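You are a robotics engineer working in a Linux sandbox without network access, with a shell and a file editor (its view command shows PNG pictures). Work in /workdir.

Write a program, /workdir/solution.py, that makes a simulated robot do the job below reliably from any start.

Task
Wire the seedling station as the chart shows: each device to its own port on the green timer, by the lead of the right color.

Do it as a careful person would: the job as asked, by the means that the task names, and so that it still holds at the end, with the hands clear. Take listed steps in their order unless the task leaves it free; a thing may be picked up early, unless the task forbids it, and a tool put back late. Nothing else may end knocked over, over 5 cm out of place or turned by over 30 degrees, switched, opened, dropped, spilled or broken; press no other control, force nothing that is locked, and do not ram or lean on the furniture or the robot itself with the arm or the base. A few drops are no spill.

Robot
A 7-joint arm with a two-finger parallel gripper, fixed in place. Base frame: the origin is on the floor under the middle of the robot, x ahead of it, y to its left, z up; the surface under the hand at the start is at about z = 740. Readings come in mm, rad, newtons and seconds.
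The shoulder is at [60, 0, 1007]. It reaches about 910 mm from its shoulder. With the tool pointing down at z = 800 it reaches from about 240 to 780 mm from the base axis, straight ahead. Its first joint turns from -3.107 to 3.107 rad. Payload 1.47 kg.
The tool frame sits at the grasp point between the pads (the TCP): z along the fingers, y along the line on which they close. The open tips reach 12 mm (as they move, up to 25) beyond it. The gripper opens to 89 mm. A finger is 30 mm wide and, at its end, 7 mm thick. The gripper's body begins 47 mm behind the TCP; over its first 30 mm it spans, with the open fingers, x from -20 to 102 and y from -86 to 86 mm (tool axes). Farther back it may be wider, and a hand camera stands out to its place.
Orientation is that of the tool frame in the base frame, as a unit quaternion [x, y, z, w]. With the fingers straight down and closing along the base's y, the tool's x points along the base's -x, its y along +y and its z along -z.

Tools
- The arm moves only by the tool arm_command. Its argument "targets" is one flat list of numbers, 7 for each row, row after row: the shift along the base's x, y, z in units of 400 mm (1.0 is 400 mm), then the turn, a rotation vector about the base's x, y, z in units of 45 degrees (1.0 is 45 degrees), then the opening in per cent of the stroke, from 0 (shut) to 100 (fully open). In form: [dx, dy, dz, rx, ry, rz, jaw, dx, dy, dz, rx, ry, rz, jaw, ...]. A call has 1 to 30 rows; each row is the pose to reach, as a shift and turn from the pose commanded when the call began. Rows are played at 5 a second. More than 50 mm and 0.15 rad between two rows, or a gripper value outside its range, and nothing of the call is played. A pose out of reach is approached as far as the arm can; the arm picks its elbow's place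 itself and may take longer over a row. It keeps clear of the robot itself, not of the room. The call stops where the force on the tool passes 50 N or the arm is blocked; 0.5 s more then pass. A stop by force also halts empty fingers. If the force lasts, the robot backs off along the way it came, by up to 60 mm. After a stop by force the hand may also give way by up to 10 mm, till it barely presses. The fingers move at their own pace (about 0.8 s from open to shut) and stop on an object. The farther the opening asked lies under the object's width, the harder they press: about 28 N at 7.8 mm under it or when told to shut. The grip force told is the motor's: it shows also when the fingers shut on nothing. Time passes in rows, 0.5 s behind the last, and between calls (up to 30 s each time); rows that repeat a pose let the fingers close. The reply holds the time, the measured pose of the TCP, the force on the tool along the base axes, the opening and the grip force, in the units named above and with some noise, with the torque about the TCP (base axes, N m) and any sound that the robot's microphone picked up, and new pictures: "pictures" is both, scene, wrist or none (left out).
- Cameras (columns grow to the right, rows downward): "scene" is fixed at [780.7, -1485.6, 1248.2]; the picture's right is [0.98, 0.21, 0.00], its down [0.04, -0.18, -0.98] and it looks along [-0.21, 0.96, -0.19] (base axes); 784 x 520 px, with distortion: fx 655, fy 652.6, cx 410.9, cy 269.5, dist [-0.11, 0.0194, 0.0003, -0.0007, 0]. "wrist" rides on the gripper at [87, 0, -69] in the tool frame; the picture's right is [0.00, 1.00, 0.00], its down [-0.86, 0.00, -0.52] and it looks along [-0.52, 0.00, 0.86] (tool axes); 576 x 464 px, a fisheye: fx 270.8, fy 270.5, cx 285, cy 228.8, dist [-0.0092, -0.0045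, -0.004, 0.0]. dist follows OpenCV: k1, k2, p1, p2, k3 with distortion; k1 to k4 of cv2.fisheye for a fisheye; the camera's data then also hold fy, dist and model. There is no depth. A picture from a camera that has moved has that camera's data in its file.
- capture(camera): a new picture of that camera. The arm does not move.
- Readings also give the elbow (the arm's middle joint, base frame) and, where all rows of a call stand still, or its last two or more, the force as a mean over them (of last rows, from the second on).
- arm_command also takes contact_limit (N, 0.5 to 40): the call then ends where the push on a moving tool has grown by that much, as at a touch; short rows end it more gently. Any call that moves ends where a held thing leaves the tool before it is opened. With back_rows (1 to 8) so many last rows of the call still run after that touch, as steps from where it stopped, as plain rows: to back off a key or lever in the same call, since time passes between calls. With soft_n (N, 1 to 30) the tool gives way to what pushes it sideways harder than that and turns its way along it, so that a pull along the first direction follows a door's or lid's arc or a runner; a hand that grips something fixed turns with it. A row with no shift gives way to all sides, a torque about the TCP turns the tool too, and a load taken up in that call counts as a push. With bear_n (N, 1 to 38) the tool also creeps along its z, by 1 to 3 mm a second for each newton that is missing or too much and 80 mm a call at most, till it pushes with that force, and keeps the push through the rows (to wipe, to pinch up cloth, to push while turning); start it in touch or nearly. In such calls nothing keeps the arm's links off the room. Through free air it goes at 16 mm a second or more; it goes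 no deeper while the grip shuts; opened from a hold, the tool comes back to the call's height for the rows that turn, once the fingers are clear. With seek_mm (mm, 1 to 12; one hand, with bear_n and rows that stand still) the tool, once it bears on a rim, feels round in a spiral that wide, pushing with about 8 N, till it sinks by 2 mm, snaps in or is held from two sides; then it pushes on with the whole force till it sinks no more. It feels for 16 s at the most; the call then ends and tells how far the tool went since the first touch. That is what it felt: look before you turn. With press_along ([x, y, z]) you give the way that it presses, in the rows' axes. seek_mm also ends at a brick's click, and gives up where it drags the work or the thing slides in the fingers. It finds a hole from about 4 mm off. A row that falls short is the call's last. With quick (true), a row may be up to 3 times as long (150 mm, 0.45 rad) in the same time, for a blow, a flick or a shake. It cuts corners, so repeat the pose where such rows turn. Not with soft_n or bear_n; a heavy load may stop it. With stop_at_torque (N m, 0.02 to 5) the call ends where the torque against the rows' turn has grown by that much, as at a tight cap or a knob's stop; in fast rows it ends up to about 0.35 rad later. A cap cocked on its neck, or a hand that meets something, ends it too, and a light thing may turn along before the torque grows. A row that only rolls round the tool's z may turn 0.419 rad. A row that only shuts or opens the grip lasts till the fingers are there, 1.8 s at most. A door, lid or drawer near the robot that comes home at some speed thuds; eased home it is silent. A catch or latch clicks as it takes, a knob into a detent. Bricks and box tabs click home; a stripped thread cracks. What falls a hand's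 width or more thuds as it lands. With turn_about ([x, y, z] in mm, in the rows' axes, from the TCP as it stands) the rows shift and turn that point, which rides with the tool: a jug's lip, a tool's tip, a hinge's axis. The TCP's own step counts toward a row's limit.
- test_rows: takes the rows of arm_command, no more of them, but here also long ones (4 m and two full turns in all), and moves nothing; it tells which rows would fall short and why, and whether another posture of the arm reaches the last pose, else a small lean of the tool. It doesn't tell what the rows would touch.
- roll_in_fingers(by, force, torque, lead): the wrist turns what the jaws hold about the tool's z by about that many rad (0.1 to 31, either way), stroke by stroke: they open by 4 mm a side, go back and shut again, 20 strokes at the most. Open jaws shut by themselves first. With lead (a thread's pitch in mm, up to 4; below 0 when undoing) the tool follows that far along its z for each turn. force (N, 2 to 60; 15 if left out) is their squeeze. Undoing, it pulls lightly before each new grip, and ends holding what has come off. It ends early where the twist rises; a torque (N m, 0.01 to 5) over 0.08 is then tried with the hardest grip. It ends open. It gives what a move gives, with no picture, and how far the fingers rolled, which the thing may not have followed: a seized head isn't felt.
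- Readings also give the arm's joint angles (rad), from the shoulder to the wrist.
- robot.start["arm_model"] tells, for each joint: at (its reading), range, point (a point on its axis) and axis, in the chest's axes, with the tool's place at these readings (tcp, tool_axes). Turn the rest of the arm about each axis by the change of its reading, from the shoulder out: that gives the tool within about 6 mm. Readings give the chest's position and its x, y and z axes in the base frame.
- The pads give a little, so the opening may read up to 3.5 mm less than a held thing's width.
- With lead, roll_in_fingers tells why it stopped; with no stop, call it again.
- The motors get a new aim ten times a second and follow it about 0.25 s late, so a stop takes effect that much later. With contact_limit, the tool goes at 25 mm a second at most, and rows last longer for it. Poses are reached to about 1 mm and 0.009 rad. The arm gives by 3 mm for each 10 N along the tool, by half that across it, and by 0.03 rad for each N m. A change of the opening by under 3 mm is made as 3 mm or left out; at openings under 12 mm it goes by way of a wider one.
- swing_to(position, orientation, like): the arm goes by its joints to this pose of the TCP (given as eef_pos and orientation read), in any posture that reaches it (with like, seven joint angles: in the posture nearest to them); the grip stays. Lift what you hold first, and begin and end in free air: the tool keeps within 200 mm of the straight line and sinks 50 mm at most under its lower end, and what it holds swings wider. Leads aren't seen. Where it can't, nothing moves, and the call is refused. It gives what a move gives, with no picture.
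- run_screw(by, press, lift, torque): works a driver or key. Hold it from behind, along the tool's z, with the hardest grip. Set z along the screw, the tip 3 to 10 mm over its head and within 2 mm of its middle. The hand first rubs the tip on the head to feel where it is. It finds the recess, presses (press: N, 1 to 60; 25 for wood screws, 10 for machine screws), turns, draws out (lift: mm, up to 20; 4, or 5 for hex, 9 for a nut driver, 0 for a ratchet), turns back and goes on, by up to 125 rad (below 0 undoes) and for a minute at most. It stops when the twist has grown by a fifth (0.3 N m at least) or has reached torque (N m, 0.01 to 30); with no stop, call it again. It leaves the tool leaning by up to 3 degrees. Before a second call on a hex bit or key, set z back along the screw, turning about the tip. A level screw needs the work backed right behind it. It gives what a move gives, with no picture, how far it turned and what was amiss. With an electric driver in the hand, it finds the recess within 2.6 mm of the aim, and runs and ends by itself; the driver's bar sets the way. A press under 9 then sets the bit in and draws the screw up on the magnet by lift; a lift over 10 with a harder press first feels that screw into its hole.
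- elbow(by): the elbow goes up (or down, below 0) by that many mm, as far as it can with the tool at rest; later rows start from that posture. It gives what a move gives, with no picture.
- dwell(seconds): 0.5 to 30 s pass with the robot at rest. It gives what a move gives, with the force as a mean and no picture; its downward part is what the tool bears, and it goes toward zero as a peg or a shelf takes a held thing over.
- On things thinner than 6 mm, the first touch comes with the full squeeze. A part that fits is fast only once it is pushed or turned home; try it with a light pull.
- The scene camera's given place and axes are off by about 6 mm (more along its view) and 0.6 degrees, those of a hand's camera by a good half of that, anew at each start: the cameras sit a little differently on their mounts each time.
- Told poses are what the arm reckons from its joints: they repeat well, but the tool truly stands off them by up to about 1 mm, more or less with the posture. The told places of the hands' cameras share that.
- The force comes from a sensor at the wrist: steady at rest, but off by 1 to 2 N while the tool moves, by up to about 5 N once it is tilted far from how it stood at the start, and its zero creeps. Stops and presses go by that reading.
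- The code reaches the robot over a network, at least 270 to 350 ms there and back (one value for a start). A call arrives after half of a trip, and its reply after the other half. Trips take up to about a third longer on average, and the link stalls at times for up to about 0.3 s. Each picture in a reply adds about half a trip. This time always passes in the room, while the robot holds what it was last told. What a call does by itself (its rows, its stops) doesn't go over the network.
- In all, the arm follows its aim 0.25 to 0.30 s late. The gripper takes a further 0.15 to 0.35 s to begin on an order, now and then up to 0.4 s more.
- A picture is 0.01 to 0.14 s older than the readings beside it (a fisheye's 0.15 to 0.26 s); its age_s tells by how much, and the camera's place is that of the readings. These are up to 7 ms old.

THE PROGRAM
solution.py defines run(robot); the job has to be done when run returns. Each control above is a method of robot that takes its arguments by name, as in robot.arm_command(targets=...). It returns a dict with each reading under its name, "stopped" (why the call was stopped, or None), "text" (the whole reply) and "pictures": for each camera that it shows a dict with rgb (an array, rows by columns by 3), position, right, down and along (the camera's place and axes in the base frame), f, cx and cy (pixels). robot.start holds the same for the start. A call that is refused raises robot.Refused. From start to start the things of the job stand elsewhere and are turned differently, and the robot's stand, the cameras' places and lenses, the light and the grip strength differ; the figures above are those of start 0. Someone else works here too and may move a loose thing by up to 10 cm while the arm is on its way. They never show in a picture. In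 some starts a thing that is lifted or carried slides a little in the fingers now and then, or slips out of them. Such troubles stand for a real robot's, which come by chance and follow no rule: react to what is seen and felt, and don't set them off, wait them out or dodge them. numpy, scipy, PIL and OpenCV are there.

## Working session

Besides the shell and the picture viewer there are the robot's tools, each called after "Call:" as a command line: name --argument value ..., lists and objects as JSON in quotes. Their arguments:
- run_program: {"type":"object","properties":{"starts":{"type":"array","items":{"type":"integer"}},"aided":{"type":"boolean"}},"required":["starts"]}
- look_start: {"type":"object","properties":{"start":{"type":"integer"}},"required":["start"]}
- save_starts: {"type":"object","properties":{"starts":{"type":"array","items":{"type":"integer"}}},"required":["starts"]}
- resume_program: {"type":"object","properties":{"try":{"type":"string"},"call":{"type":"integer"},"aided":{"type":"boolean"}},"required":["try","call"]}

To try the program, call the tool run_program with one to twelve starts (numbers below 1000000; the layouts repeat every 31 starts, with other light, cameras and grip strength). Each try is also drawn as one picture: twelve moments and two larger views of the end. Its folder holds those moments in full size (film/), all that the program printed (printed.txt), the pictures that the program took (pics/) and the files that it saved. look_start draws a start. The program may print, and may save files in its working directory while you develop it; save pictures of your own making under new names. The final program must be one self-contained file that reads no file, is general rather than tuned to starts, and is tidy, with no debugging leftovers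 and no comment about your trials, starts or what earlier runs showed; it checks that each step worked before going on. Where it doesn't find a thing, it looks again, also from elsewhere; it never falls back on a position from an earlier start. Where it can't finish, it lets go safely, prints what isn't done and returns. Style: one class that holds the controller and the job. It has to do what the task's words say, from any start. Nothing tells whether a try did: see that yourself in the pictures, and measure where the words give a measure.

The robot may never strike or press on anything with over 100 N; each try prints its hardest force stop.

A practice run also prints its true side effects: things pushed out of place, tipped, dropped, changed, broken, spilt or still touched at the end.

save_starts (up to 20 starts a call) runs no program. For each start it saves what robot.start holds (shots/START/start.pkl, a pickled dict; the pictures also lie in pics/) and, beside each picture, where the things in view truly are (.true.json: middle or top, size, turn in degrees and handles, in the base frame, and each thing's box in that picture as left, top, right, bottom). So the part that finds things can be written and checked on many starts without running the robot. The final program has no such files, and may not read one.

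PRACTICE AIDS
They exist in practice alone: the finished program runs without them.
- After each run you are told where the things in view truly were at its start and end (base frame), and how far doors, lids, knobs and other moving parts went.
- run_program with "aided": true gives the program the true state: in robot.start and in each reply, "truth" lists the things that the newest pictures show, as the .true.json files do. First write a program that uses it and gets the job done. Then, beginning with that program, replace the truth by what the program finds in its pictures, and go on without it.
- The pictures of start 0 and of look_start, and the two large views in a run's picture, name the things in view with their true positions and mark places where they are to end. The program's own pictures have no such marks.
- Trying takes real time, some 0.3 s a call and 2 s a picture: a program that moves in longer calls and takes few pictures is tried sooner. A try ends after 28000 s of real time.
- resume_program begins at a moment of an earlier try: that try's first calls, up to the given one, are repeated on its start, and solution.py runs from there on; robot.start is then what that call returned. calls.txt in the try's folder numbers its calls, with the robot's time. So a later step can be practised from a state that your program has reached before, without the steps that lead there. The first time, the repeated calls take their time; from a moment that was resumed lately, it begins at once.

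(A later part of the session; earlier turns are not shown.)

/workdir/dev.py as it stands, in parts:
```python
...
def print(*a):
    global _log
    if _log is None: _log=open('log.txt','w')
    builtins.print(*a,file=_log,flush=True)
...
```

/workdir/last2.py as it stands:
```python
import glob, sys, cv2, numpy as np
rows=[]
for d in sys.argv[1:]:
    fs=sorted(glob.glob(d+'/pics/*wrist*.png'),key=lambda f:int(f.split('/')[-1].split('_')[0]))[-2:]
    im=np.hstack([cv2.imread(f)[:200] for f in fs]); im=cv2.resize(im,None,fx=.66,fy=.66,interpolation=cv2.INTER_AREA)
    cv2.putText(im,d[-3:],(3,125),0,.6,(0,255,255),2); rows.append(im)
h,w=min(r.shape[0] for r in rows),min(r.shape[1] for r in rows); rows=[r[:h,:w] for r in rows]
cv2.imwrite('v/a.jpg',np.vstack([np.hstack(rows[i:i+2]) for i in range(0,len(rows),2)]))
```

View /workdir/v/a.jpg

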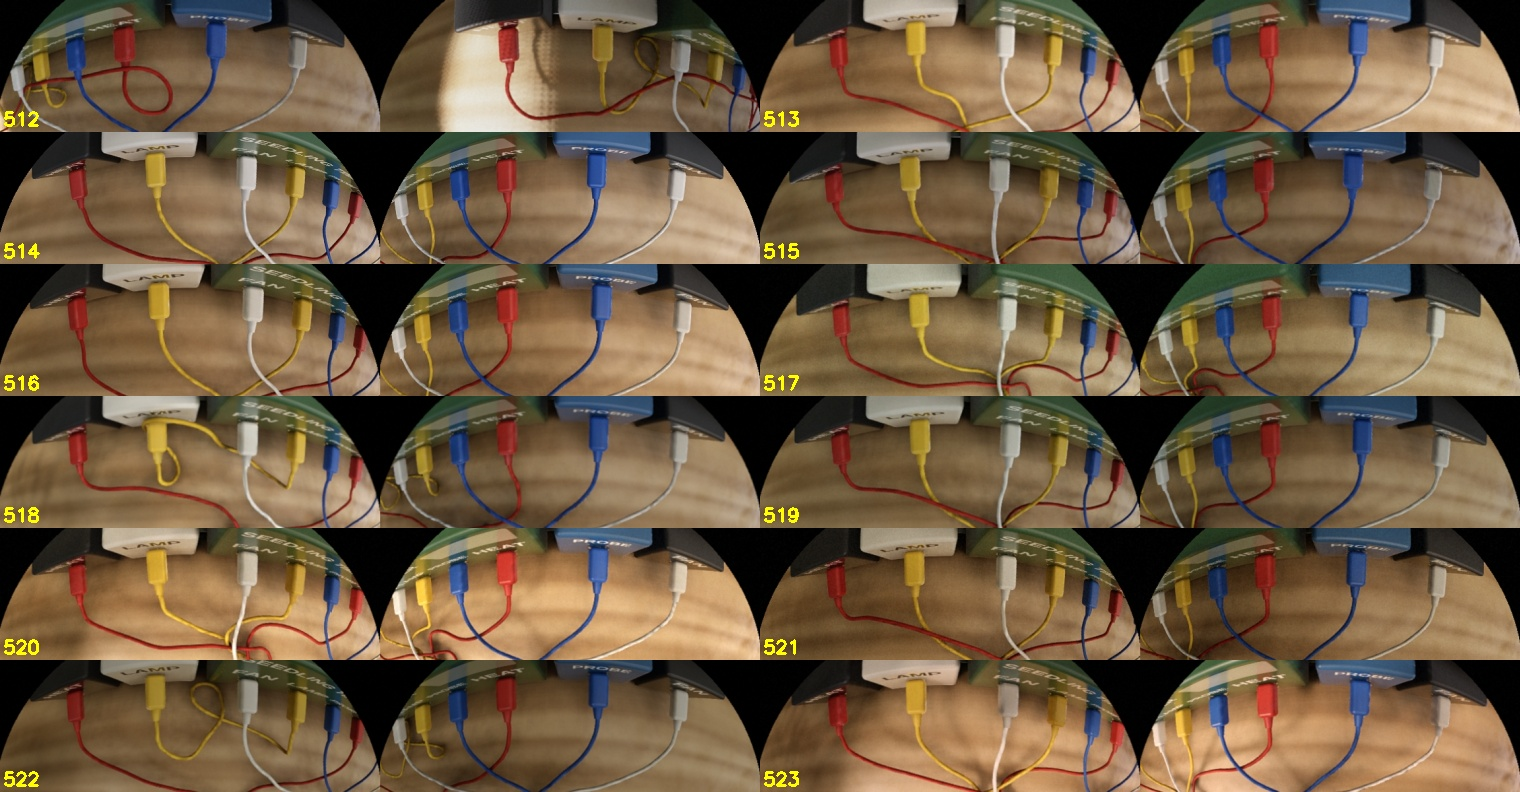

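Call:
run_program --starts '[524,525,526,527,528,529,530]'

```text
start 524: the program ran to its end; ended at 855 s after 331 calls; force stops 0; side effects: none; picture: runs/038_start524/film.png
truly, at the start (base frame, mm): red lead middle [491.0, -243.0, 742.0]; red plug middle [644.0, -209.0, 748.0], turned -96.0 degrees; red plug middle [640.0, -256.0, 748.0], turned -96.0 degrees; yellow lead middle [415.0, 475.0, 743.0]; yellow plug middle [527.0, 453.0, 748.0], turned -113.0 degrees; yellow plug middle [508.0, 409.0, 748.0], turned -113.0 degrees; blue lead middle [564.0, -389.0, 743.0]; blue plug middle [651.0, -315.0, 748.0], turned -62.0 degrees; blue plug middle [674.0, -357.0, 748.0], turned -62.0 degrees; white lead middle [523.0, 472.0, 747.0]; white plug middle [664.0, 536.0, 748.0], turned -78.0 degrees; white plug middle [674.0, 489.0, 748.0], turned -78.0 degrees
truly, at the end (base frame, mm): red lead middle [372.0, 160.0, 758.0]; red plug middle [474.0, 2.0, 780.0], turned -90.0 degrees; red plug middle [474.0, 317.0, 780.0], turned -90.0 degrees; yellow lead middle [381.0, 171.0, 758.0]; yellow plug middle [473.0, 106.0, 780.0], turned -91.0 degrees; yellow plug middle [474.0, 237.0, 780.0], turned -90.0 degrees; blue lead middle [379.0, -11.0, 760.0]; blue plug middle [474.0, -77.0, 780.0], turned -90.0 degrees; blue plug middle [473.0, 54.0, 780.0], turned -90.0 degrees; white lead middle [371.0, 0.0, 761.0]; white plug middle [474.0, -157.0, 780.0], turned -90.0 degrees; white plug middle [473.0, 158.0, 780.0], turned -89.0 degrees

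start 525: the program ran to its end; ended at 868 s after 335 calls; force stops 0; side effects: none; picture: runs/038_start525/film.png
truly, at the start (base frame, mm): red lead middle [596.0, 196.0, 742.0]; red plug middle [658.0, 340.0, 748.0], turned -41.0 degrees; red plug middle [694.0, 308.0, 748.0], turned -41.0 degrees; yellow lead middle [114.0, 653.0, 743.0]; yellow plug middle [190.0, 739.0, 748.0], turned -54.0 degrees; yellow plug middle [218.0, 700.0, 748.0], turned -54.0 degrees; blue lead middle [688.0, 93.0, 743.0]; blue plug middle [738.0, 196.0, 748.0], turned -38.0 degrees; blue plug middle [776.0, 166.0, 748.0], turned -38.0 degrees; white lead middle [-82.0, 549.0, 741.0]; white plug middle [-19.0, 689.0, 748.0], turned -33.0 degrees; white plug middle [21.0, 662.0, 748.0], turned -33.0 degrees
truly, at the end (base frame, mm): red lead middle [183.0, 336.0, 757.0]; red plug middle [369.0, 301.0, 780.0], turned -45.0 degrees; red plug middle [146.0, 524.0, 780.0], turned -45.0 degrees; yellow lead middle [181.0, 356.0, 757.0]; yellow plug middle [294.0, 374.0, 780.0], turned -45.0 degrees; yellow plug middle [203.0, 467.0, 779.0], turned -44.0 degrees; blue lead middle [311.0, 225.0, 760.0]; blue plug middle [424.0, 245.0, 780.0], turned -46.0 degrees; blue plug middle [331.0, 337.0, 780.0], turned -45.0 degrees; white lead middle [296.0, 227.0, 760.0]; white plug middle [481.0, 188.0, 780.0], turned -45.0 degrees; white plug middle [258.0, 411.0, 780.0], turned -45.0 degrees

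start 526: the program ran to its end; ended at 767 s after 284 calls; force stops 0; side effects: none; picture: runs/038_start526/film.png
truly, at the start (base frame, mm): red lead middle [696.0, 42.0, 742.0]; red plug middle [738.0, 191.0, 748.0], turned -25.0 degrees; red plug middle [782.0, 170.0, 748.0], turned -25.0 degrees; yellow lead middle [249.0, 647.0, 743.0]; yellow plug middle [321.0, 737.0, 748.0], turned -51.0 degrees; yellow plug middle [351.0, 699.0, 748.0], turned -51.0 degrees; blue lead middle [749.0, -56.0, 743.0]; blue plug middle [749.0, 59.0, 748.0], turned -12.0 degrees; blue plug middle [796.0, 48.0, 748.0], turned -12.0 degrees; white lead middle [55.0, 709.0, 742.0]; white plug middle [195.0, 772.0, 748.0], turned -75.0 degrees; white plug middle [208.0, 726.0, 748.0], turned -75.0 degrees
truly, at the end (base frame, mm): red lead middle [346.0, 350.0, 762.0]; red plug middle [287.0, 524.0, 780.0], turned -45.0 degrees; red plug middle [510.0, 301.0, 780.0], turned -46.0 degrees; yellow lead middle [323.0, 355.0, 757.0]; yellow plug middle [435.0, 374.0, 780.0], turned -46.0 degrees; yellow plug middle [344.0, 467.0, 780.0], turned -45.0 degrees; blue lead middle [453.0, 225.0, 759.0]; blue plug middle [565.0, 245.0, 780.0], turned -46.0 degrees; blue plug middle [473.0, 337.0, 780.0], turned -45.0 degrees; white lead middle [422.0, 239.0, 759.0]; white plug middle [622.0, 189.0, 780.0], turned -45.0 degrees; white plug middle [399.0, 411.0, 780.0], turned -45.0 degrees

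start 527: the program ran to its end; ended at 871 s after 309 calls; force stops 0; side effects: none; picture: runs/038_start527/film.png
truly, at the start (base frame, mm): red lead middle [569.0, 125.0, 742.0]; red plug middle [653.0, 254.0, 748.0], turned -42.0 degrees; red plug middle [688.0, 222.0, 748.0], turned -42.0 degrees; yellow lead middle [107.0, 658.0, 744.0]; yellow plug middle [202.0, 716.0, 748.0], turned -66.0 degrees; yellow plug middle [222.0, 673.0, 748.0], turned -73.0 degrees; blue lead middle [724.0, 12.0, 743.0]; blue plug middle [732.0, 127.0, 748.0], turned -16.0 degrees; blue plug middle [778.0, 113.0, 748.0], turned -16.0 degrees; white lead middle [18.0, 657.0, 743.0]; white plug middle [95.0, 792.0, 748.0], turned -39.0 degrees; white plug middle [129.0, 761.0, 748.0], turned -40.0 degrees
truly, at the end (base frame, mm): red lead middle [233.0, 379.0, 767.0]; red plug middle [181.0, 559.0, 780.0], turned -45.0 degrees; red plug middle [403.0, 336.0, 779.0], turned -47.0 degrees; yellow lead middle [223.0, 387.0, 764.0]; yellow plug middle [238.0, 503.0, 780.0], turned -45.0 degrees; yellow plug middle [330.0, 410.0, 780.0], turned 135.0 degrees; blue lead middle [345.0, 260.0, 762.0]; blue plug middle [459.0, 280.0, 780.0], turned -46.0 degrees; blue plug middle [367.0, 373.0, 780.0], turned -45.0 degrees; white lead middle [353.0, 334.0, 778.0]; white plug middle [517.0, 224.0, 780.0], turned 135.0 degrees; white plug middle [294.0, 447.0, 780.0], turned 135.0 degrees

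start 528: the program ran to its end; ended at 835 s after 323 calls; force stops 0; side effects: none; picture: runs/038_start528/film.png
truly, at the start (base frame, mm): red lead middle [673.0, 119.0, 742.0]; red plug middle [773.0, 241.0, 748.0], turned -60.0 degrees; red plug middle [797.0, 200.0, 748.0], turned -60.0 degrees; yellow lead middle [76.0, 541.0, 743.0]; yellow plug middle [177.0, 595.0, 748.0], turned -74.0 degrees; yellow plug middle [190.0, 549.0, 748.0], turned -74.0 degrees; blue lead middle [739.0, -38.0, 743.0]; blue plug middle [795.0, 62.0, 748.0], turned -41.0 degrees; blue plug middle [831.0, 30.0, 748.0], turned -41.0 degrees; white lead middle [146.0, 632.0, 742.0]; white plug middle [291.0, 683.0, 748.0], turned -80.0 degrees; white plug middle [300.0, 635.0, 748.0], turned -80.0 degrees
truly, at the end (base frame, mm): red lead middle [309.0, 312.0, 761.0]; red plug middle [252.0, 488.0, 780.0], turned -45.0 degrees; red plug middle [474.0, 266.0, 779.0], turned -47.0 degrees; yellow lead middle [289.0, 319.0, 758.0]; yellow plug middle [401.0, 339.0, 780.0], turned -45.0 degrees; yellow plug middle [309.0, 432.0, 780.0], turned -44.0 degrees; blue lead middle [419.0, 189.0, 759.0]; blue plug middle [530.0, 210.0, 780.0], turned -46.0 degrees; blue plug middle [438.0, 303.0, 780.0], turned -45.0 degrees; white lead middle [387.0, 206.0, 758.0]; white plug middle [587.0, 153.0, 780.0], turned -45.0 degrees; white plug middle [364.0, 376.0, 780.0], turned -45.0 degrees

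start 529: the program ran to its end; ended at 4653 s after 1649 calls; force stops 0; side effects: none; picture: runs/038_start529/film.png
truly, at the start (base frame, mm): red lead middle [459.0, -385.0, 744.0]; red plug middle [579.0, -301.0, 748.0], turned -109.0 degrees; red plug middle [564.0, -346.0, 748.0], turned -109.0 degrees; yellow lead middle [439.0, 241.0, 743.0]; yellow plug middle [545.0, 265.0, 748.0], turned -79.0 degrees; yellow plug middle [554.0, 218.0, 748.0], turned -79.0 degrees; blue lead middle [431.0, -487.0, 743.0]; blue plug middle [546.0, -485.0, 748.0], turned -101.0 degrees; blue plug middle [536.0, -532.0, 748.0], turned -101.0 degrees; white lead middle [478.0, 329.0, 742.0]; white plug middle [626.0, 317.0, 748.0], turned -94.0 degrees; white plug middle [623.0, 269.0, 748.0], turned -94.0 degrees
truly, at the end (base frame, mm): red lead middle [328.0, -2.0, 762.0]; red plug middle [423.0, 167.0, 779.0], turned 90.0 degrees; red plug middle [423.0, -148.0, 780.0], turned -91.0 degrees; yellow lead middle [390.0, 13.0, 760.0]; yellow plug middle [424.0, 87.0, 780.0], turned -90.0 degrees; yellow plug middle [424.0, -44.0, 780.0], turned -90.0 degrees; blue lead middle [327.0, -163.0, 759.0]; blue plug middle [424.0, -227.0, 780.0], turned -91.0 degrees; blue plug middle [424.0, -96.0, 780.0], turned -90.0 degrees; white lead middle [322.0, -148.0, 761.0]; white plug middle [422.0, 7.0, 779.0], turned -88.0 degrees; white plug middle [424.0, -307.0, 780.0], turned -90.0 degrees

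start 530: the program ran to its end; ended at 905 s after 338 calls; force stops 0; side effects: none; picture: runs/038_start530/film.png
truly, at the start (base frame, mm): red lead middle [628.0, 85.0, 743.0]; red plug middle [716.0, 215.0, 748.0], turned -73.0 degrees; red plug middle [730.0, 169.0, 748.0], turned -73.0 degrees; yellow lead middle [218.0, 594.0, 743.0]; yellow plug middle [304.0, 669.0, 748.0], turned -61.0 degrees; yellow plug middle [327.0, 627.0, 748.0], turned -61.0 degrees; blue lead middle [698.0, 20.0, 743.0]; blue plug middle [767.0, 111.0, 748.0], turned -49.0 degrees; blue plug middle [798.0, 75.0, 748.0], turned -49.0 degrees; white lead middle [83.0, 522.0, 742.0]; white plug middle [116.0, 672.0, 748.0], turned -21.0 degrees; white plug middle [160.0, 655.0, 748.0], turned -21.0 degrees
truly, at the end (base frame, mm): red lead middle [315.0, 309.0, 764.0]; red plug middle [252.0, 488.0, 780.0], turned -45.0 degrees; red plug middle [474.0, 266.0, 780.0], turned -47.0 degrees; yellow lead middle [288.0, 329.0, 760.0]; yellow plug middle [401.0, 339.0, 780.0], turned -45.0 degrees; yellow plug middle [308.0, 430.0, 780.0], turned -44.0 degrees; blue lead middle [418.0, 190.0, 759.0]; blue plug middle [530.0, 210.0, 780.0], turned -46.0 degrees; blue plug middle [438.0, 302.0, 780.0], turned -45.0 degrees; white lead middle [388.0, 201.0, 759.0]; white plug middle [587.0, 153.0, 780.0], turned -45.0 degrees; white plug middle [364.0, 376.0, 780.0], turned -45.0 degrees
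```

```bash
cd /workdir && for d in runs/038*; do echo "$d: $(tr '\n' '|' < $d/printed.txt | cut -c1-300)"; done; python last2.py runs/038* runs/038_start529; ls runs/038_start529 runs/038_start529/pics | head -20; ls runs/038_start529/pics/*.png | wc -l; sed -n 1,12p runs/038_start529/calls.txt | cut -c1-250; ls *.py
```

```text
runs/038_start524: 
runs/038_start525: 
runs/038_start526: 
runs/038_start527: 
runs/038_start528: 
runs/038_start529: 
runs/038_start530: 
runs/038_start529:
calls.txt
film
film.png
pics
printed.txt
solution.py

runs/038_start529/pics:
000_scene.json
000_scene.png
000_wrist.json
000_wrist.png
001_wrist.json
001_wrist.png
002_wrist.json
002_wrist.png
003_wrist.json
003_wrist.png
005_wrist.json
474
1 2.2 s arm_command
2 4.3 s arm_command
3 10.8 s arm_command
4 13.7 s arm_command
5 20.8 s arm_command
6 24.5 s arm_command
7 25.9 s elbow
8 30.2 s arm_command
9 32.2 s arm_command
10 39.7 s arm_command
11 44.0 s arm_command
12 45.8 s elbow
br.py
cal0.py
cs.py
depth.py
dev.py
devsol.py
exp.py
exp_base.py
firsts.py
geo.py
held.py
job.py
last2.py
mont.py
ortho.py
ph.py
proto.py
res.py
sheet.py
show.py
solution.py
solution_v10.py
solution_v11.py
solution_v9.py
st0.py
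sv.py
t1.py
t10.py
t11.py
t12.py
t13.py
t14.py
t15.py
t16.py
t17.py
t18.py
t19.py
t2.py
t20.py
t3.py
t4.py
t5.py
t6.py
t7.py
t8.py
t9.py
tg.py
tp.py
wire.py
wr.py
```

View /workdir/v/a.jpg

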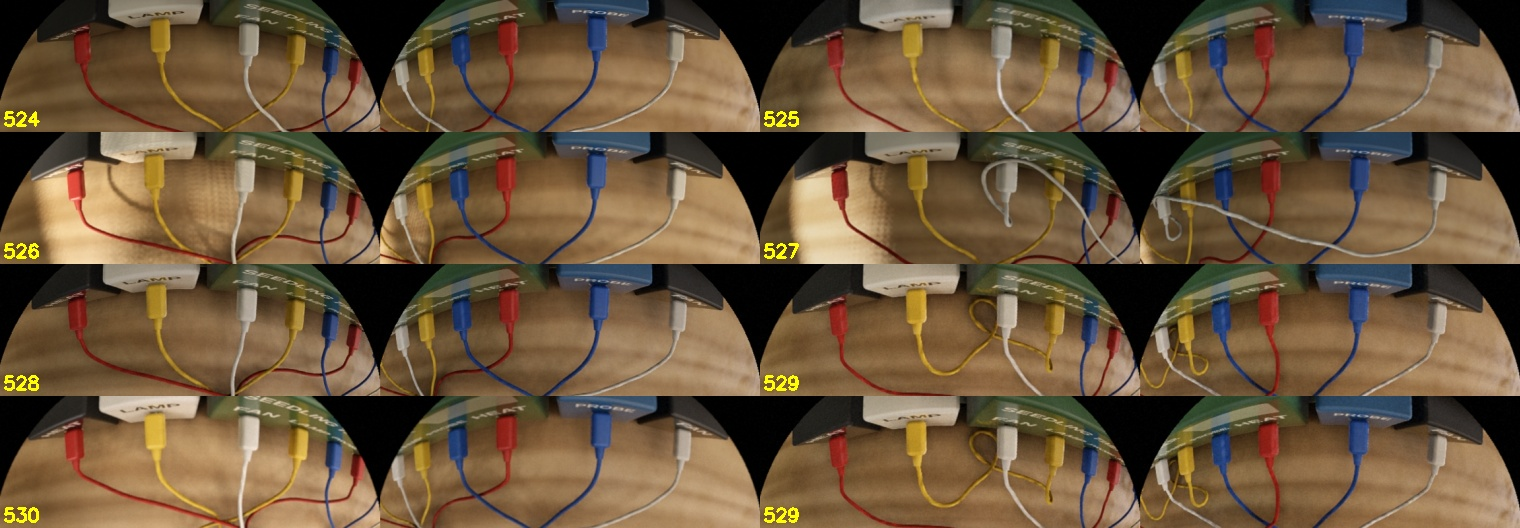

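View /workdir/runs/038_start529/film.png

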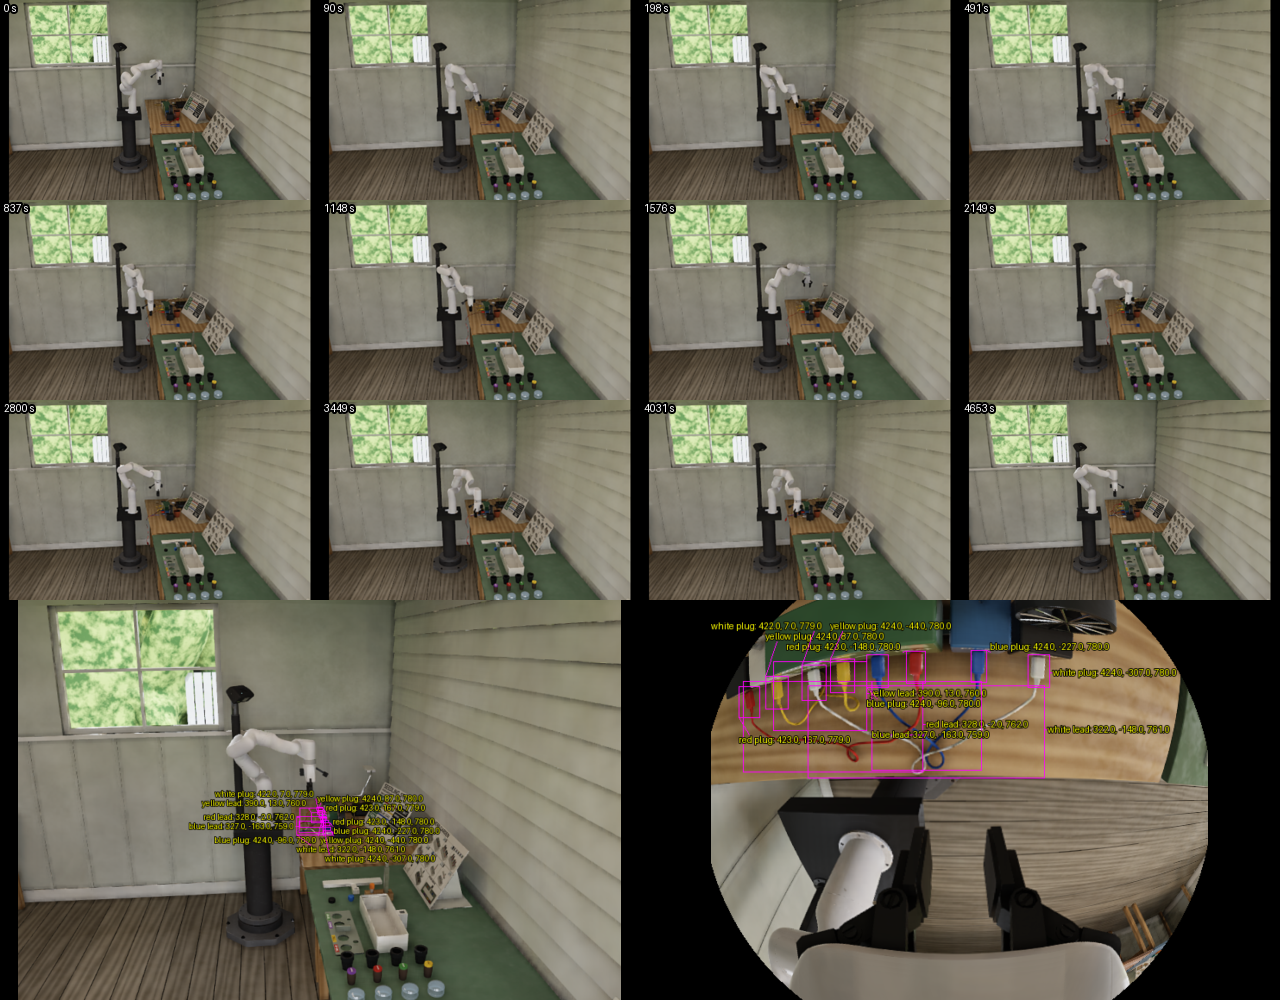

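```bash
cd /workdir && cat > sheet2.py <<'E'
import glob, sys, cv2, numpy as np
d, a, b, st = sys.argv[1], int(sys.argv[2]), int(sys.argv[3]), int(sys.argv[4])
fs=sorted(glob.glob(d+'/pics/*wrist*.png'),key=lambda f:int(f.split('/')[-1].split('_')[0]))
fs=[f for f in fs if a<=int(f.split('/')[-1].split('_')[0])<=b][::st][:48]
ims=[]
for f in fs:
    im=cv2.resize(cv2.imread(f)[:400,40:536],None,fx=.42,fy=.42,interpolation=cv2.INTER_AREA)
    cv2.putText(im,f.split('/')[-1].split('_')[0],(3,14),0,.5,(0,255,255),2); ims.append(im)
while len(ims)%8: ims.append(np.zeros_like(ims[0]))
cv2.imwrite('v/b.jpg',np.vstack([np.hstack(ims[i:i+8]) for i in range(0,len(ims),8)]))
print(len(fs))
E
ls runs/038_start529/pics/*wrist.png | sed 's/.*\///; s/_.*//' | sort -n | tail -1; python sheet2.py runs/038_start529 0 99999 10
```

```text
1730
48
```

View /workdir/v/b.jpg

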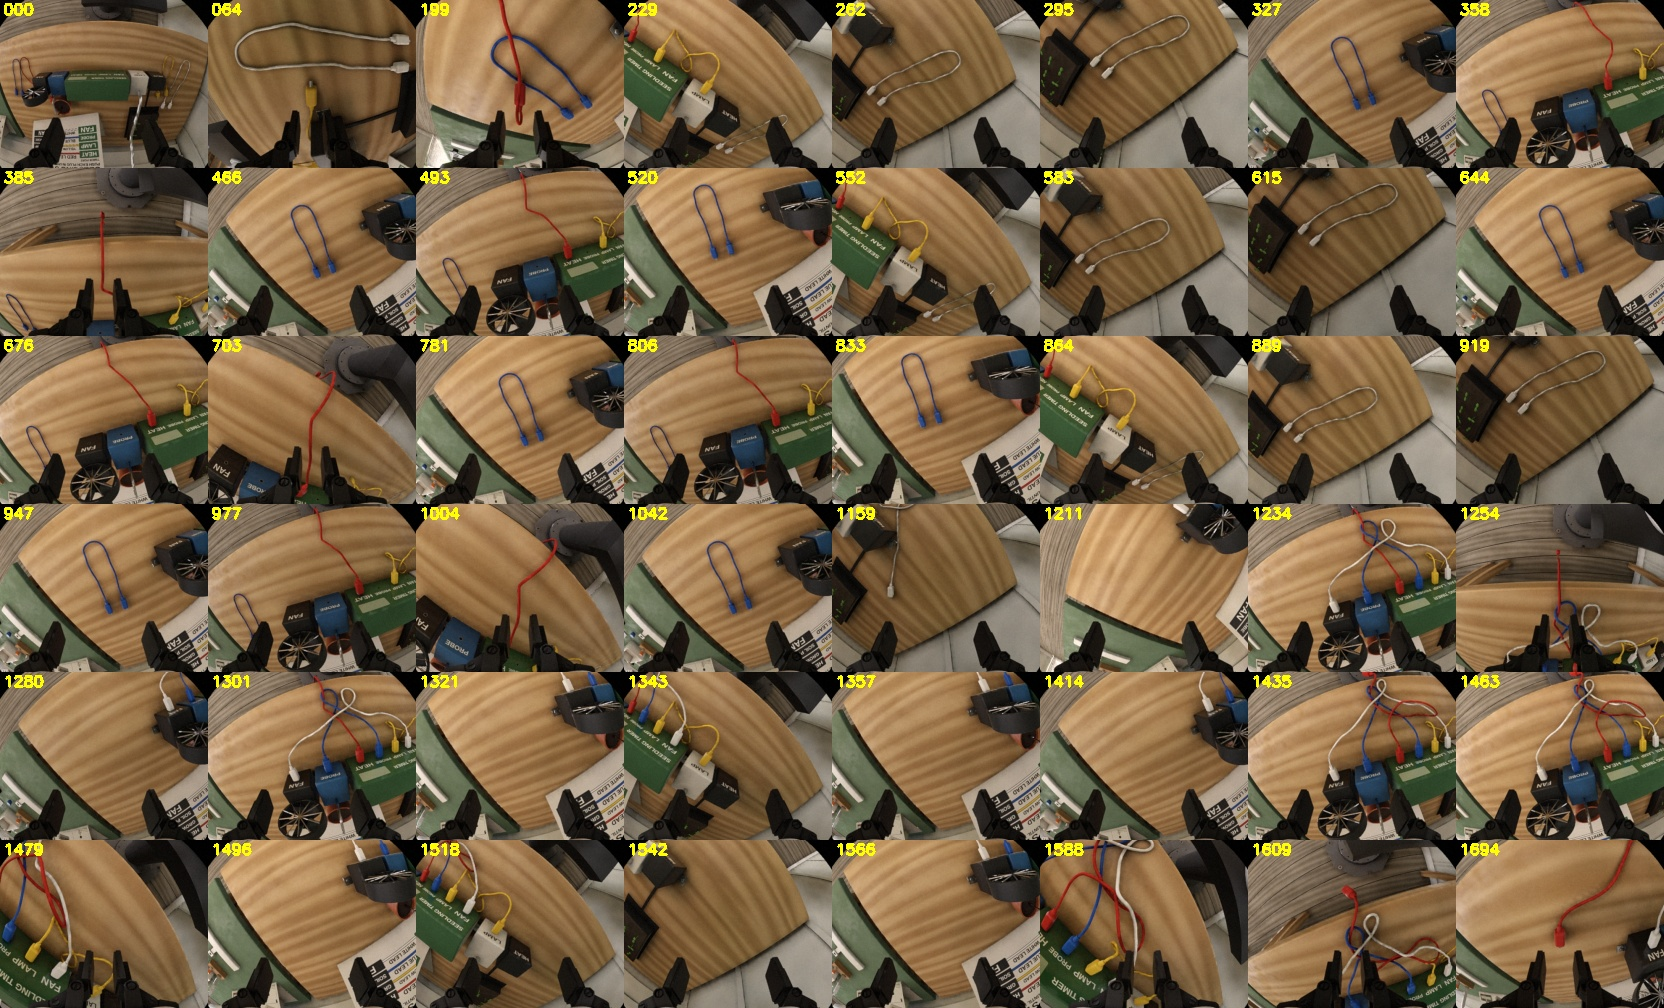

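```bash
cd /workdir && sed -n 330,760p solution.py
```

```text
        if jaw > self.jaw:
            return self.move(*way, **care) and self.move(jaw=jaw, **options)
        return self.move(*way, **care, **options)

    def raise_elbow(self):
        """Undoes the elbow's sideways drift, which else takes the arm to the mast or the first joint to its stop."""
        if 0.3 < abs(self.reply["joint angles"][2]) < 1.6:
            self.reply = self.robot.elbow(by=200)
            self.follow_arm()

    def straighten_arm(self):
        """Raises the elbow; if the shoulder has turned too far for that, the empty hand swings it back."""
        self.raise_elbow()
        if abs(self.reply["joint angles"][2]) > 1.1:
            pose = self.aim()
            offset = np.clip(pose[3] - self.bearing(pose), 30, 330)
            pose = self.pulled_in(self.in_lane(np.r_[pose[:2], 280, 0, 0, 0]))
            pose[3] = self.bearing(pose) + offset
            self.move(*self.route(pose, (110, 170))[1], contact_limit=6)
            like = [np.radians(self.direction(self.aim_place - self.SHOULDER)), 0, 0, 2, 0, 1,
                    np.radians(180 - offset)]
            with suppress(self.robot.Refused):
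                self.reply = self.robot.swing_to(position=self.reply["eef_pos"], like=list(map(float, like)),
                                                 orientation=self.reply["orientation"])
                self.follow_arm()

    # ------------------------------------------------------------------ camera

    def view(self, shot=None, station=None, mount=None):
        """A wrist picture with its corrected camera, in the station's frame."""
        shot = self.reply["pictures"]["wrist"] if shot is None else shot
        mount = self.mount if mount is None else mount
        origin, frame = self.station_frame(station)
        told = np.array([shot["right"], shot["down"], shot["along"]], float)
        axes = Rotation.from_rotvec(mount[:3]).as_matrix() @ told @ frame.as_matrix()
        eye = frame.inv().apply(shot["position"] + mount[3:] @ told - origin)
        return SimpleNamespace(shot=shot, rgb=shot["rgb"], axes=axes, eye=eye)

    def look(self, pose=None, **options):
        """The view from a pose, or from as near to it as the arm got."""
        if pose is None or not self.travel(pose, picture=True, **options):
            self.move(picture=True)
        if "wrist" not in self.reply.get("pictures", {}):
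            return self.view(self.robot.capture(camera="wrist")["pictures"]["wrist"])
        return self.view()

    @staticmethod
    def lens(shot, angle):
        return angle * np.polyval([*shot["dist"][3::-1], 1.0], angle * angle)

    def project(self, view, points):
        shot = view.shot
        x, y, z = np.moveaxis((points - view.eye) @ view.axes.T, -1, 0)
        radius = np.hypot(x, y) + 1e-9
        scale = self.lens(shot, np.minimum(np.arctan2(radius, z), 1.4)) / radius
        return np.stack([shot["cx"] + shot["f"] * scale * x, shot["cy"] + shot["fy"] * scale * y], -1)

    def rays(self, view, pixels):
        shot = view.shot
        x, y = (pixels[..., 0] - shot["cx"]) / shot["f"], (pixels[..., 1] - shot["cy"]) / shot["fy"]
        radius = np.hypot(x, y) + 1e-9
        angle = radius
        for _ in range(4):
            angle = angle * radius / self.lens(shot, np.minimum(angle, 1.4))
        side = np.sin(angle) / radius
        return np.stack([side * x, side * y, np.cos(angle)], -1) @ view.axes

    def sample(self, view, image, points):
        """An image's values where a grid of points shows in it."""
        pixels = self.project(view, points).astype(np.float32)
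        return cv2.remap(image, pixels[..., 0], pixels[..., 1], cv2.INTER_LINEAR)

    @staticmethod
    def grid(us, vs, hs):
        return np.stack(np.meshgrid(us, vs, hs, indexing="ij"), -1).astype(float)

    @staticmethod
    def above(value, level, width):
        """A soft threshold."""
        return 0.5 + 0.5 * np.tanh((value - level) / (2 * width))

    # ------------------------------------------------------------------ the station

    def guess_station(self, shot):
        """Fits the colours of the row of boxes to a picture: (score, [x, y, yaw])."""
        view = self.view(shot, station=np.zeros(3))
        image = cv2.GaussianBlur(view.rgb.astype(np.float32), (0, 0), 1.0) + 6
        r, g, b = np.log(image).transpose(2, 0, 1)
        light, above = image.mean(2), self.above
        wood = above(r - b, 0.35, 0.08) * above(r - g, 0.05, 0.04) * above(light, 45, 8)
        green = above(g - r, 0.18, 0.05) * above(g - b, 0.1, 0.05)
        blue = above(b - r, 0.45, 0.1) * above(b - g, 0.1, 0.05)
        white = above(0.4, abs(r - b), 0.06) * above(0.18, abs(r - g), 0.04) * above(light, 85, 10)
        dark = above(65, light, 8) * above(light, 10, 2) * (1 - green) * (1 - blue)
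        across = np.linspace(-100, 100, 9)
        parts = [(green, 3.0, self.grid([6, 40, 74], across, [114])),
                 (green, 1.0, self.grid([0], across, [8, 40])),
                 (blue, 1.5, self.grid([6, 40, 74], [-183, -157, -131], [75])),
                 (white, 1.5, self.grid([6, 35, 74], [183, 157, 131], [75])),
                 (dark, 1.0, self.grid([6, 30, 54], [210, 236, 262], [75])),
                 (dark, 0.5, self.grid([5, 25], [-210, -236, -262], [75])),
                 (wood, 2.0, self.grid([-12, -80], np.linspace(-260, 260, 12), [0]))]

        def scores(guesses):
            x, y, yaw = guesses.T[:, :, None]
            cos, sin = np.cos(np.radians(yaw)), np.sin(np.radians(yaw))
            total = 0.0
            for mask, weight, points in parts:
                u, v, h = points.reshape(-1, 3).T
                placed = np.stack([x + cos * u - sin * v, y + sin * u + cos * v, 0 * x + h], -1)
                total = total + weight * self.sample(view, mask, placed).mean(1)
            return total

        rays = self.rays(view, 6.0 * np.argwhere(green[::6, ::6] > 0.6)[:, ::-1])
        rays = rays[rays[:, 2] < -0.1]
        seeds = (view.eye + rays * (114 - view.eye[2]) / rays[:, 2:])[:, :2]
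        seeds = 25 * np.unique(np.round(seeds[np.hypot(*seeds.T) < 900] / 25), axis=0)
        if not len(seeds):
            return 0.0, np.zeros(3)
        guesses = np.array([[*(seed - 40 * self.heading(yaw)), yaw] for seed in seeds
                            for yaw in self.direction(seed) + np.arange(-50, 51, 6)])
        steps = self.grid(*[np.arange(-2, 3)] * 3).reshape(-1, 3) * [1, 1, 0.23]
        results = []
        for guess in guesses[np.argsort(-scores(guesses))[:5]]:
            for size in (12, 6, 3, 1.5):
                near = scores(guess + size * steps)
                guess = guess + size * steps[near.argmax()]
            results.append((near.max(), guess))
        return max(results, key=lambda result: result[0])

    def find_sockets(self, view, names, span):
        """The pixels of those sockets that show as rings within span mm of their places."""
        pitch, size = 0.4, 15
        y, x = np.mgrid[-size:size + 1, -size:size + 1] * pitch
        radius = np.hypot(x, y)
        disc = radius < 6
        shapes = [disc, x, y] + [np.exp(-0.5 * ((radius - r) / 0.6) ** 2) for r in np.arange(0, 6.1, 0.75)]
        basis = np.linalg.qr(np.array([(shape * disc).ravel() for shape in shapes]).T)[0]
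        kernels = basis.T.reshape(-1, *disc.shape).astype(np.float32)
        grey = view.rgb.astype(np.float32).mean(2)
        ticks = np.arange(-span - 6, span + 6.1, pitch)
        found = {}
        for name in names:
            points = self.grid([0], self.SOCKETS[name] + ticks, self.SOCKET_HEIGHT + ticks)[0]
            patch = self.sample(view, grey, points)
            patch -= patch.mean()
            energy = [cv2.filter2D(patch, -1, kernel) ** 2 for kernel in kernels]
            total = cv2.filter2D(patch * patch, -1, disc.astype(np.float32)) - sum(energy[:3])
            roundness = (sum(energy[3:]) / (total + 2.0 * disc.sum()))[size:-size, size:-size]
            peak = np.array(np.unravel_index(roundness.argmax(), roundness.shape))
            if roundness.max() > 0.7 and peak.min() > 0 and peak.max() < len(roundness) - 1:
                near = roundness[peak[0] - 1:peak[0] + 2, peak[1] - 1:peak[1] + 2]
                shift = [(a - c) / (2 * (a - 2 * b + c)) for a, b, c in (near[:, 1], near[1])]
                point = points[tuple(peak + size)] + np.r_[0, shift] * pitch
                found[name] = self.project(view, point)
        return found

    def socket_place(self, name):
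        return np.array([0.0, self.SOCKETS[name], self.SOCKET_HEIGHT])

    def fit_station(self, sightings):
        """Fits the station's place and the camera's mount to (shot, sockets) pairs.

        Returns how many sockets then lie where they were seen.
        """
        guess = self.station.copy()

        def misses(x):
            return np.vstack([
                self.project(self.view(shot, x[:3], x[3:]), np.array([*map(self.socket_place, found)]))
                - np.array([*found.values()]) for shot, found in sightings if found])

        def residuals(x):
            return np.r_[misses(x).ravel() / 0.5, (x[:3] - guess) / [30, 30, 5], x[3:6] / 0.005, x[6:] / [3, 3, 6]]

        x = np.r_[self.station, self.mount]
        for loss in ("soft_l1", "cauchy"):
            x = least_squares(residuals, x, loss=loss, f_scale=2.0, x_scale="jac").x
        self.station, self.mount = x[:3], x[3:]
        return int((np.linalg.norm(misses(x), axis=1) < 1.5).sum())

    def lock_on(self, shot):
        """Tries places round the station's guessed one, and keeps that which fits the most sockets in a picture."""
        guess, best = self.station, (3, self.station, np.zeros(6))
        for change in product((0, -16, 16), (0, -16, 16), (0, -6, 6)):
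            self.station, self.mount = guess + change, np.zeros(6)
            for span in (12, 5):
                found = self.find_sockets(self.view(shot), self.SOCKETS, span)
                matched = self.fit_station([(shot, found)]) if len(found) > 2 else 0
            if matched > best[0]:
                best = (matched, self.station, self.mount)
        matched, self.station, self.mount = best
        return matched > 3

    def measure_station(self, side):
        """Fits the station's place to its sockets, seen from four places; tells whether they agree."""
        sightings = []
        for v, h, yaw in ((30, 95, -15), (170, 80, -5), (-40, 85, -35), (-170, 80, 20)):
            shot = self.look(self.pulled_in([-90, side * v, h, side * yaw, 10, 0])).shot
            if not (sightings or self.lock_on(shot)):
                return False
            sightings.append((shot, self.find_sockets(self.view(shot), self.SOCKETS, 6)))
            matched = self.fit_station(sightings)
        return matched >= 12

    def find_station(self):
        """Finds the station by its colours, then measures it by its sockets, from another place if that fails."""
        score, guess = self.guess_station(self.robot.start["pictures"]["wrist"])
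        for bearing in (20, -25, 60, -60):
            if score > 6.0:
                break
            pose = np.r_[self.SHOULDER[:2] + 330 * self.heading(bearing), 340, bearing + 15, 0, 0]
            self.move(self.wound(pose))
            score, guess = max((score, guess), self.guess_station(self.look().shot), key=lambda fit: fit[0])
        if score < 5.0:
            return False
        self.station = guess
        near = 1 if self.aim()[3] - self.bearing(self.aim()) > 180 else -1
        for u, h, side in ((-100, 170, near), (-60, 230, -near), (-30, 280, near), (-120, 200, -near)):
            overview = self.look(self.pulled_in([u, side * 60, h, -side * 10, 5, 0]))
            score, guess = self.guess_station(overview.shot)
            if score > 6.0:
                self.station = guess
            if self.measure_station(side):
                return True
        return False

    # ------------------------------------------------------------------ seeing the leads

    @staticmethod
    def behind(eye, points, boxes):
        """Which points are hidden from the eye by one of the boxes."""
        way = (points - eye)[..., None, :] + 1e-9
        low, high = (boxes[:, 0::2] - eye) / way, (boxes[:, 1::2] - eye) / way
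        enter, leave = np.minimum(low, high).max(-1), np.maximum(low, high).min(-1)
        return ((enter < leave) & (leave > 0) & (enter < 1)).any(-1)

    def in_sight(self, view, points):
        """Which points show well in the picture that was just taken."""
        pose = self.measured()
        turn = self.tool_turn(pose).as_matrix()
        eye, local = ((p - pose[:3]) @ turn + [0, 0, self.GRIP_DEPTH] for p in (view.eye, points))
        fingers = self.hand_solids(self.reply["opening"])[1]
        pixels, way = self.project(view, points), points - view.eye
        distance = np.linalg.norm(way, axis=-1)
        return ((pixels > 2).all(-1) & (pixels < np.array(view.rgb.shape[1::-1]) - 3).all(-1)
                & (way @ view.axes[2] > 0.48 * distance) & (distance < np.minimum(480, -2.2 * way[..., 2]))
                & ~self.behind(eye, local, fingers)
                & ~self.behind(view.eye, points, self.solids()))

    def colour_masks(self, view, points, seen):
        """Where each lead's colour stands out from the wood, on a grid of points a mm apart."""
        rgb = cv2.GaussianBlur(self.sample(view, view.rgb, points).astype(np.float32), (0, 0), 0.7)
        r, g, b = np.log(rgb + 8).transpose(2, 0, 1)
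        tones = np.dstack([r - g, g - b, g - 4.0])
        tones[~seen] = np.median(tones[seen], axis=0) if seen.any() else 0
        wood = cv2.medianBlur(np.clip(128.5 + 80 * tones[::3, ::3], 0, 255).astype(np.uint8), 25)
        wood = (cv2.resize(wood.astype(np.float32), seen.shape[::-1]) - 128) / 80
        redder, yellower, lighter = (tones - wood).transpose(2, 0, 1)
        bluer, above = -redder - yellower, self.above
        chart = (points[..., 0] > self.CHART_ZONE[0, 0]) & (points[..., 1] < self.CHART_ZONE[0, 3])
        masks = {"red": above(redder, 0.33, 0.05),
                 "blue": above(bluer, 0.6, 0.08) * above(-lighter - redder, 0.25, 0.05) * above(b - r, -0.2, 0.05),
                 "yellow": above(yellower, 0.26, 0.035) * above(lighter, -0.45, 0.05),
                 "white": (above(bluer, 0.24, 0.035) * above(lighter - yellower, 0.25, 0.06)
                           * above(lighter + redder, -0.2, 0.05) * ~chart)}
        return {colour: mask * seen for colour, mask in masks.items()}

    def map_table(self, view):
        """The table from above, a pixel to the mm: what is seen, and where each lead's colour is."""
        u0, u1, v0, v1 = self.BENCH
        points = self.grid(np.arange(u0, u1), np.arange(v0, v1), [self.CORD_RADIUS])[:, :, 0]
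        seen = cv2.resize(self.in_sight(view, points[1::3, 1::3]).astype(np.uint8),
                          points.shape[1::-1], interpolation=cv2.INTER_NEAREST) > 0
        colours = self.colour_masks(view, points, seen)
        disc = cv2.getStructuringElement(cv2.MORPH_ELLIPSE, (13, 13))
        thick = [cv2.morphologyEx(mask, cv2.MORPH_OPEN, disc) for mask in colours.values()]
        return SimpleNamespace(eye=view.eye, seen=seen, points=points[..., :2], colours=colours,
                               taken=np.max([*colours.values()], axis=0), thick=np.max(thick, axis=0))

    def plug_gap(self, view, name, colour):
        """How far the plug in a socket stands out, seen from above its back end; inf if none of its colour is in."""
        us, vs = np.arange(-7.0, -100, -1), np.arange(-60.0, 61)
        points = self.grid(us, self.SOCKETS[name] + vs, [self.SOCKET_HEIGHT])[:, :, 0]
        mask = self.colour_masks(view, points, np.ones(points.shape[:2], bool))[colour][:, abs(vs) < 15]
        body = np.median(mask[(us < -16) & (us > -28)], axis=0)
        columns = np.flatnonzero(body > max(0.1, np.sort(body)[-9] / 2))
        if len(columns) < 10:
            return np.inf
        sides = [mask[us <= -28][:, side].mean(1) / body[side].mean() for side in (columns[1:3], columns[-3:-1])]
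        return np.minimum.accumulate(np.minimum(np.min(sides, axis=0) / 0.8, 1)).sum() - 4

    def outline(self, eye, plug, points):
        """How far points of the table's map lie outside a plug (u, v, yaw) as the eye sees it."""
        along = self.heading(plug[2])
        axes = np.array([along, [-along[1], along[0]]])
        local, local_eye = (points - plug[:2]) @ axes.T, axes @ (eye[:2] - plug[:2])
        distance = np.inf
        for back, front, half, heights in self.PLUG_SHAPE:
            for height in heights:
                share = (height - self.CORD_RADIUS) / (eye[2] - self.CORD_RADIUS)
                x, y = np.moveaxis(local + share * (local_eye - local), -1, 0)
                distance = np.minimum(distance, np.maximum(np.maximum(back - x, x - front), abs(y) - half))
        return distance

    def on_map(self, layer, points):
        """A layer of the table's map at some points."""
        cells = np.moveaxis(points - self.BENCH[::2], -1, 0)
        return ndimage.map_coordinates(layer, cells, order=1, output=float)

    def tail(self, table, colour, plug):
        """How surely a cord leaves the back of a plug: 0 for none, 0.5 where that is hidden."""
        along = self.heading(plug[2])
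        back, side = np.meshgrid(np.arange(20.0, 46, 2), np.linspace(-1, 1, 9))
        points = plug[:2] - back[..., None] * along + (side * (back - 12) / 5)[..., None] * [-along[1], along[0]]
        points = points + (points - table.eye[:2]) * 4 / table.eye[2]
        hidden = 1 - self.on_map(table.seen, points)
        return (self.on_map(table.colours[colour], points) + 0.5 * hidden).max(0).mean()

    def fit_plug(self, table, colour, cell):
        """Fits a plug's outline to the colour round a cell of the map."""
        window = tuple(slice(max(0, i - 42), i + 43, 2) for i in cell)
        mask, seen, points = table.colours[colour][window], table.seen[window], table.points[window]
        middle = table.points[tuple(cell)]
        middle = middle + (table.eye[:2] - middle) * 6 / table.eye[2]

        def match(plug):
            distance = self.outline(table.eye, plug, points) - np.clip(plug[3], -0.5, 2.5)
            inside, near = self.above(-distance, 0, 0.4), self.above(-distance, -6, 0.5)
            common = (inside * mask).sum()
            return common / ((inside * (0.5 + 0.5 * seen)).sum() + (near * mask).sum() - common)

        def merit(plug):
            return match(plug) + 0.3 * self.tail(table, colour, plug)

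        starts = [np.r_[middle + shift * self.heading(yaw), yaw, 1.0]
                  for yaw in range(0, 360, 15) for shift in (-5, 0, 5)]
        starts.sort(key=merit, reverse=True)
        other_way = next(start for start in starts if abs(self.wrap(start[2] - starts[0][2])) > 120)
        steps = np.vstack([np.zeros(4), np.diag([2, 2, 7, 0.7])])
        fits = [minimize(lambda plug: -match(plug), start, method="Nelder-Mead",
                         options={"initial_simplex": start + steps, "xatol": 0.2, "fatol": 0.002}).x
                for start in (starts[0], other_way)]
        second, best = sorted(fits, key=merit)
        return SimpleNamespace(colour=colour, place=best[:3], match=match(best), sure=merit(best) - merit(second),
                               tail=self.tail(table, colour, best), fresh=True)

    def find_plugs(self, table, colour):
        """The loose plugs of a colour, the best match first."""
        fill = cv2.GaussianBlur(table.colours[colour].astype(np.float32), (0, 0), 6)
        cells = np.argwhere((fill > 0.5) & (fill == ndimage.maximum_filter(fill, 17)))
        cells = sorted(cells, key=lambda cell: -fill[tuple(cell)])[:6]
        plugs = [self.fit_plug(table, colour, cell) for cell in cells]
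        return self.distinct(plug for plug in plugs if plug.match > 0.58 and plug.tail > 0.35)

    @staticmethod
    def distinct(plugs):
        kept = []
        for plug in sorted(plugs, key=lambda plug: -plug.match):
            if all(np.hypot(*(plug.place - other.place)[:2]) > 17 for other in kept):
                kept.append(plug)
        return kept

    def find_cord(self, table, colour):
        """Straight bits of a lead's cord, as (u, v, yaw)."""
        points = table.points[table.colours[colour] > 0.6]
        bits = []
        for seed in points[np.unique(points // 14, axis=0, return_index=True)[1]]:
            near = points[np.linalg.norm(points - seed, axis=1) < 16]
            if len(near) > 50:
                spread, axes = np.linalg.eigh(np.cov(near.T))
                if spread[0] < 9 and spread[1] > 55:
                    bits.append(np.r_[near.mean(0), self.direction(axes[:, 1])])
        return np.reshape(bits, (-1, 3))

    def survey(self, pose, colour, jaw):
        """Maps the table from a pose, and brings what is known of the cords and of a lead's plugs up to date."""
        table = self.map_table(self.look(pose, jaw=jaw))
        for name, mask in table.colours.items():
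            cells, counts = np.unique(table.points[mask > 0.6] // 7, axis=0, return_counts=True)
            old = self.cords[name]
            self.cords[name] = np.vstack([old[self.on_map(table.seen, old) < 0.5], 7 * cells[counts > 8] + 3.5])
        around = 18 * self.grid([-1, 0, 1], [-1, 0, 1], [0]).reshape(-1, 3)[:, :2]
        unseen = [SimpleNamespace(**{**vars(plug), "fresh": False}) for plug in self.plugs
                  if self.on_map(table.seen, plug.place[:2] + around).min() < 0.5]
        self.plugs = self.distinct(self.find_plugs(table, colour) + unseen)[:self.loose_ends(colour)]
        if self.plugs:
            self.last_seen[colour] = self.plugs[0].place[:2]
        return table

    def lead_length(self, colour):
        port, device = self.CHART[colour]
        return abs(self.SOCKETS[port] - self.SOCKETS[device]) + 270

    def loose_ends(self, colour):
        return 2 - list(self.seated.values()).count(colour)

    def tails(self, colour):
        """Where a lead's cord leaves its seated plugs."""
        return [np.array([-42.0, self.SOCKETS[name]]) for name in self.seated if self.seated[name] == colour]

    def crossers(self, colour):
        """The other leads that lie across a lead, where both are wholly loose."""
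        def reaches_into(guest, host):
            near = host[cdist(host, guest).min(1, initial=np.inf) < 80].astype(np.float32)
            return len(near) > 2 and 2 <= sum(cv2.pointPolygonTest(cv2.convexHull(near), point, True) > 3
                                              for point in guest.tolist())

        loose = {name: self.cords[name] for name in self.CHART if self.loose_ends(name) == 2}
        own = loose.pop(colour, np.zeros((0, 2)))
        return [name for name, cord in loose.items() if reaches_into(own, cord) and reaches_into(cord, own)]

    def along_cord(self, colour, starts, ends):
        """The lengths of cord from some points of a lead to others; gaps count threefold."""
        nodes = np.vstack([starts, ends, self.cords[colour]])
        steps = cdist(nodes, nodes) + 1e-6
        lengths = dijkstra(np.where(steps < 16, steps, 3 * steps - 32), indices=range(len(starts)))
        return lengths[:, len(starts):len(starts) + len(ends)]

    def hidden_plug(self, colour):
        """A guess at a plug that doesn't show: just beyond the far end of its cord."""
        points = self.cords[colour]
        points = points[(cdist(points, points) < 25).sum(1) > 3]
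        if len(points) < 10:
            return None
        starts = [plug.place[:2] for plug in self.plugs] + self.tails(colour)
        lengths = self.along_cord(colour, starts or [points[points[:, 0].argmin()]], points)
        end = points[lengths.min(0).argmax()]
        yaw = self.direction(end - points[np.linalg.norm(points - end, axis=1) < 45].mean(0))
        return SimpleNamespace(colour=colour, place=np.r_[end + 25 * self.heading(yaw), yaw], match=0.0, fresh=False)
```

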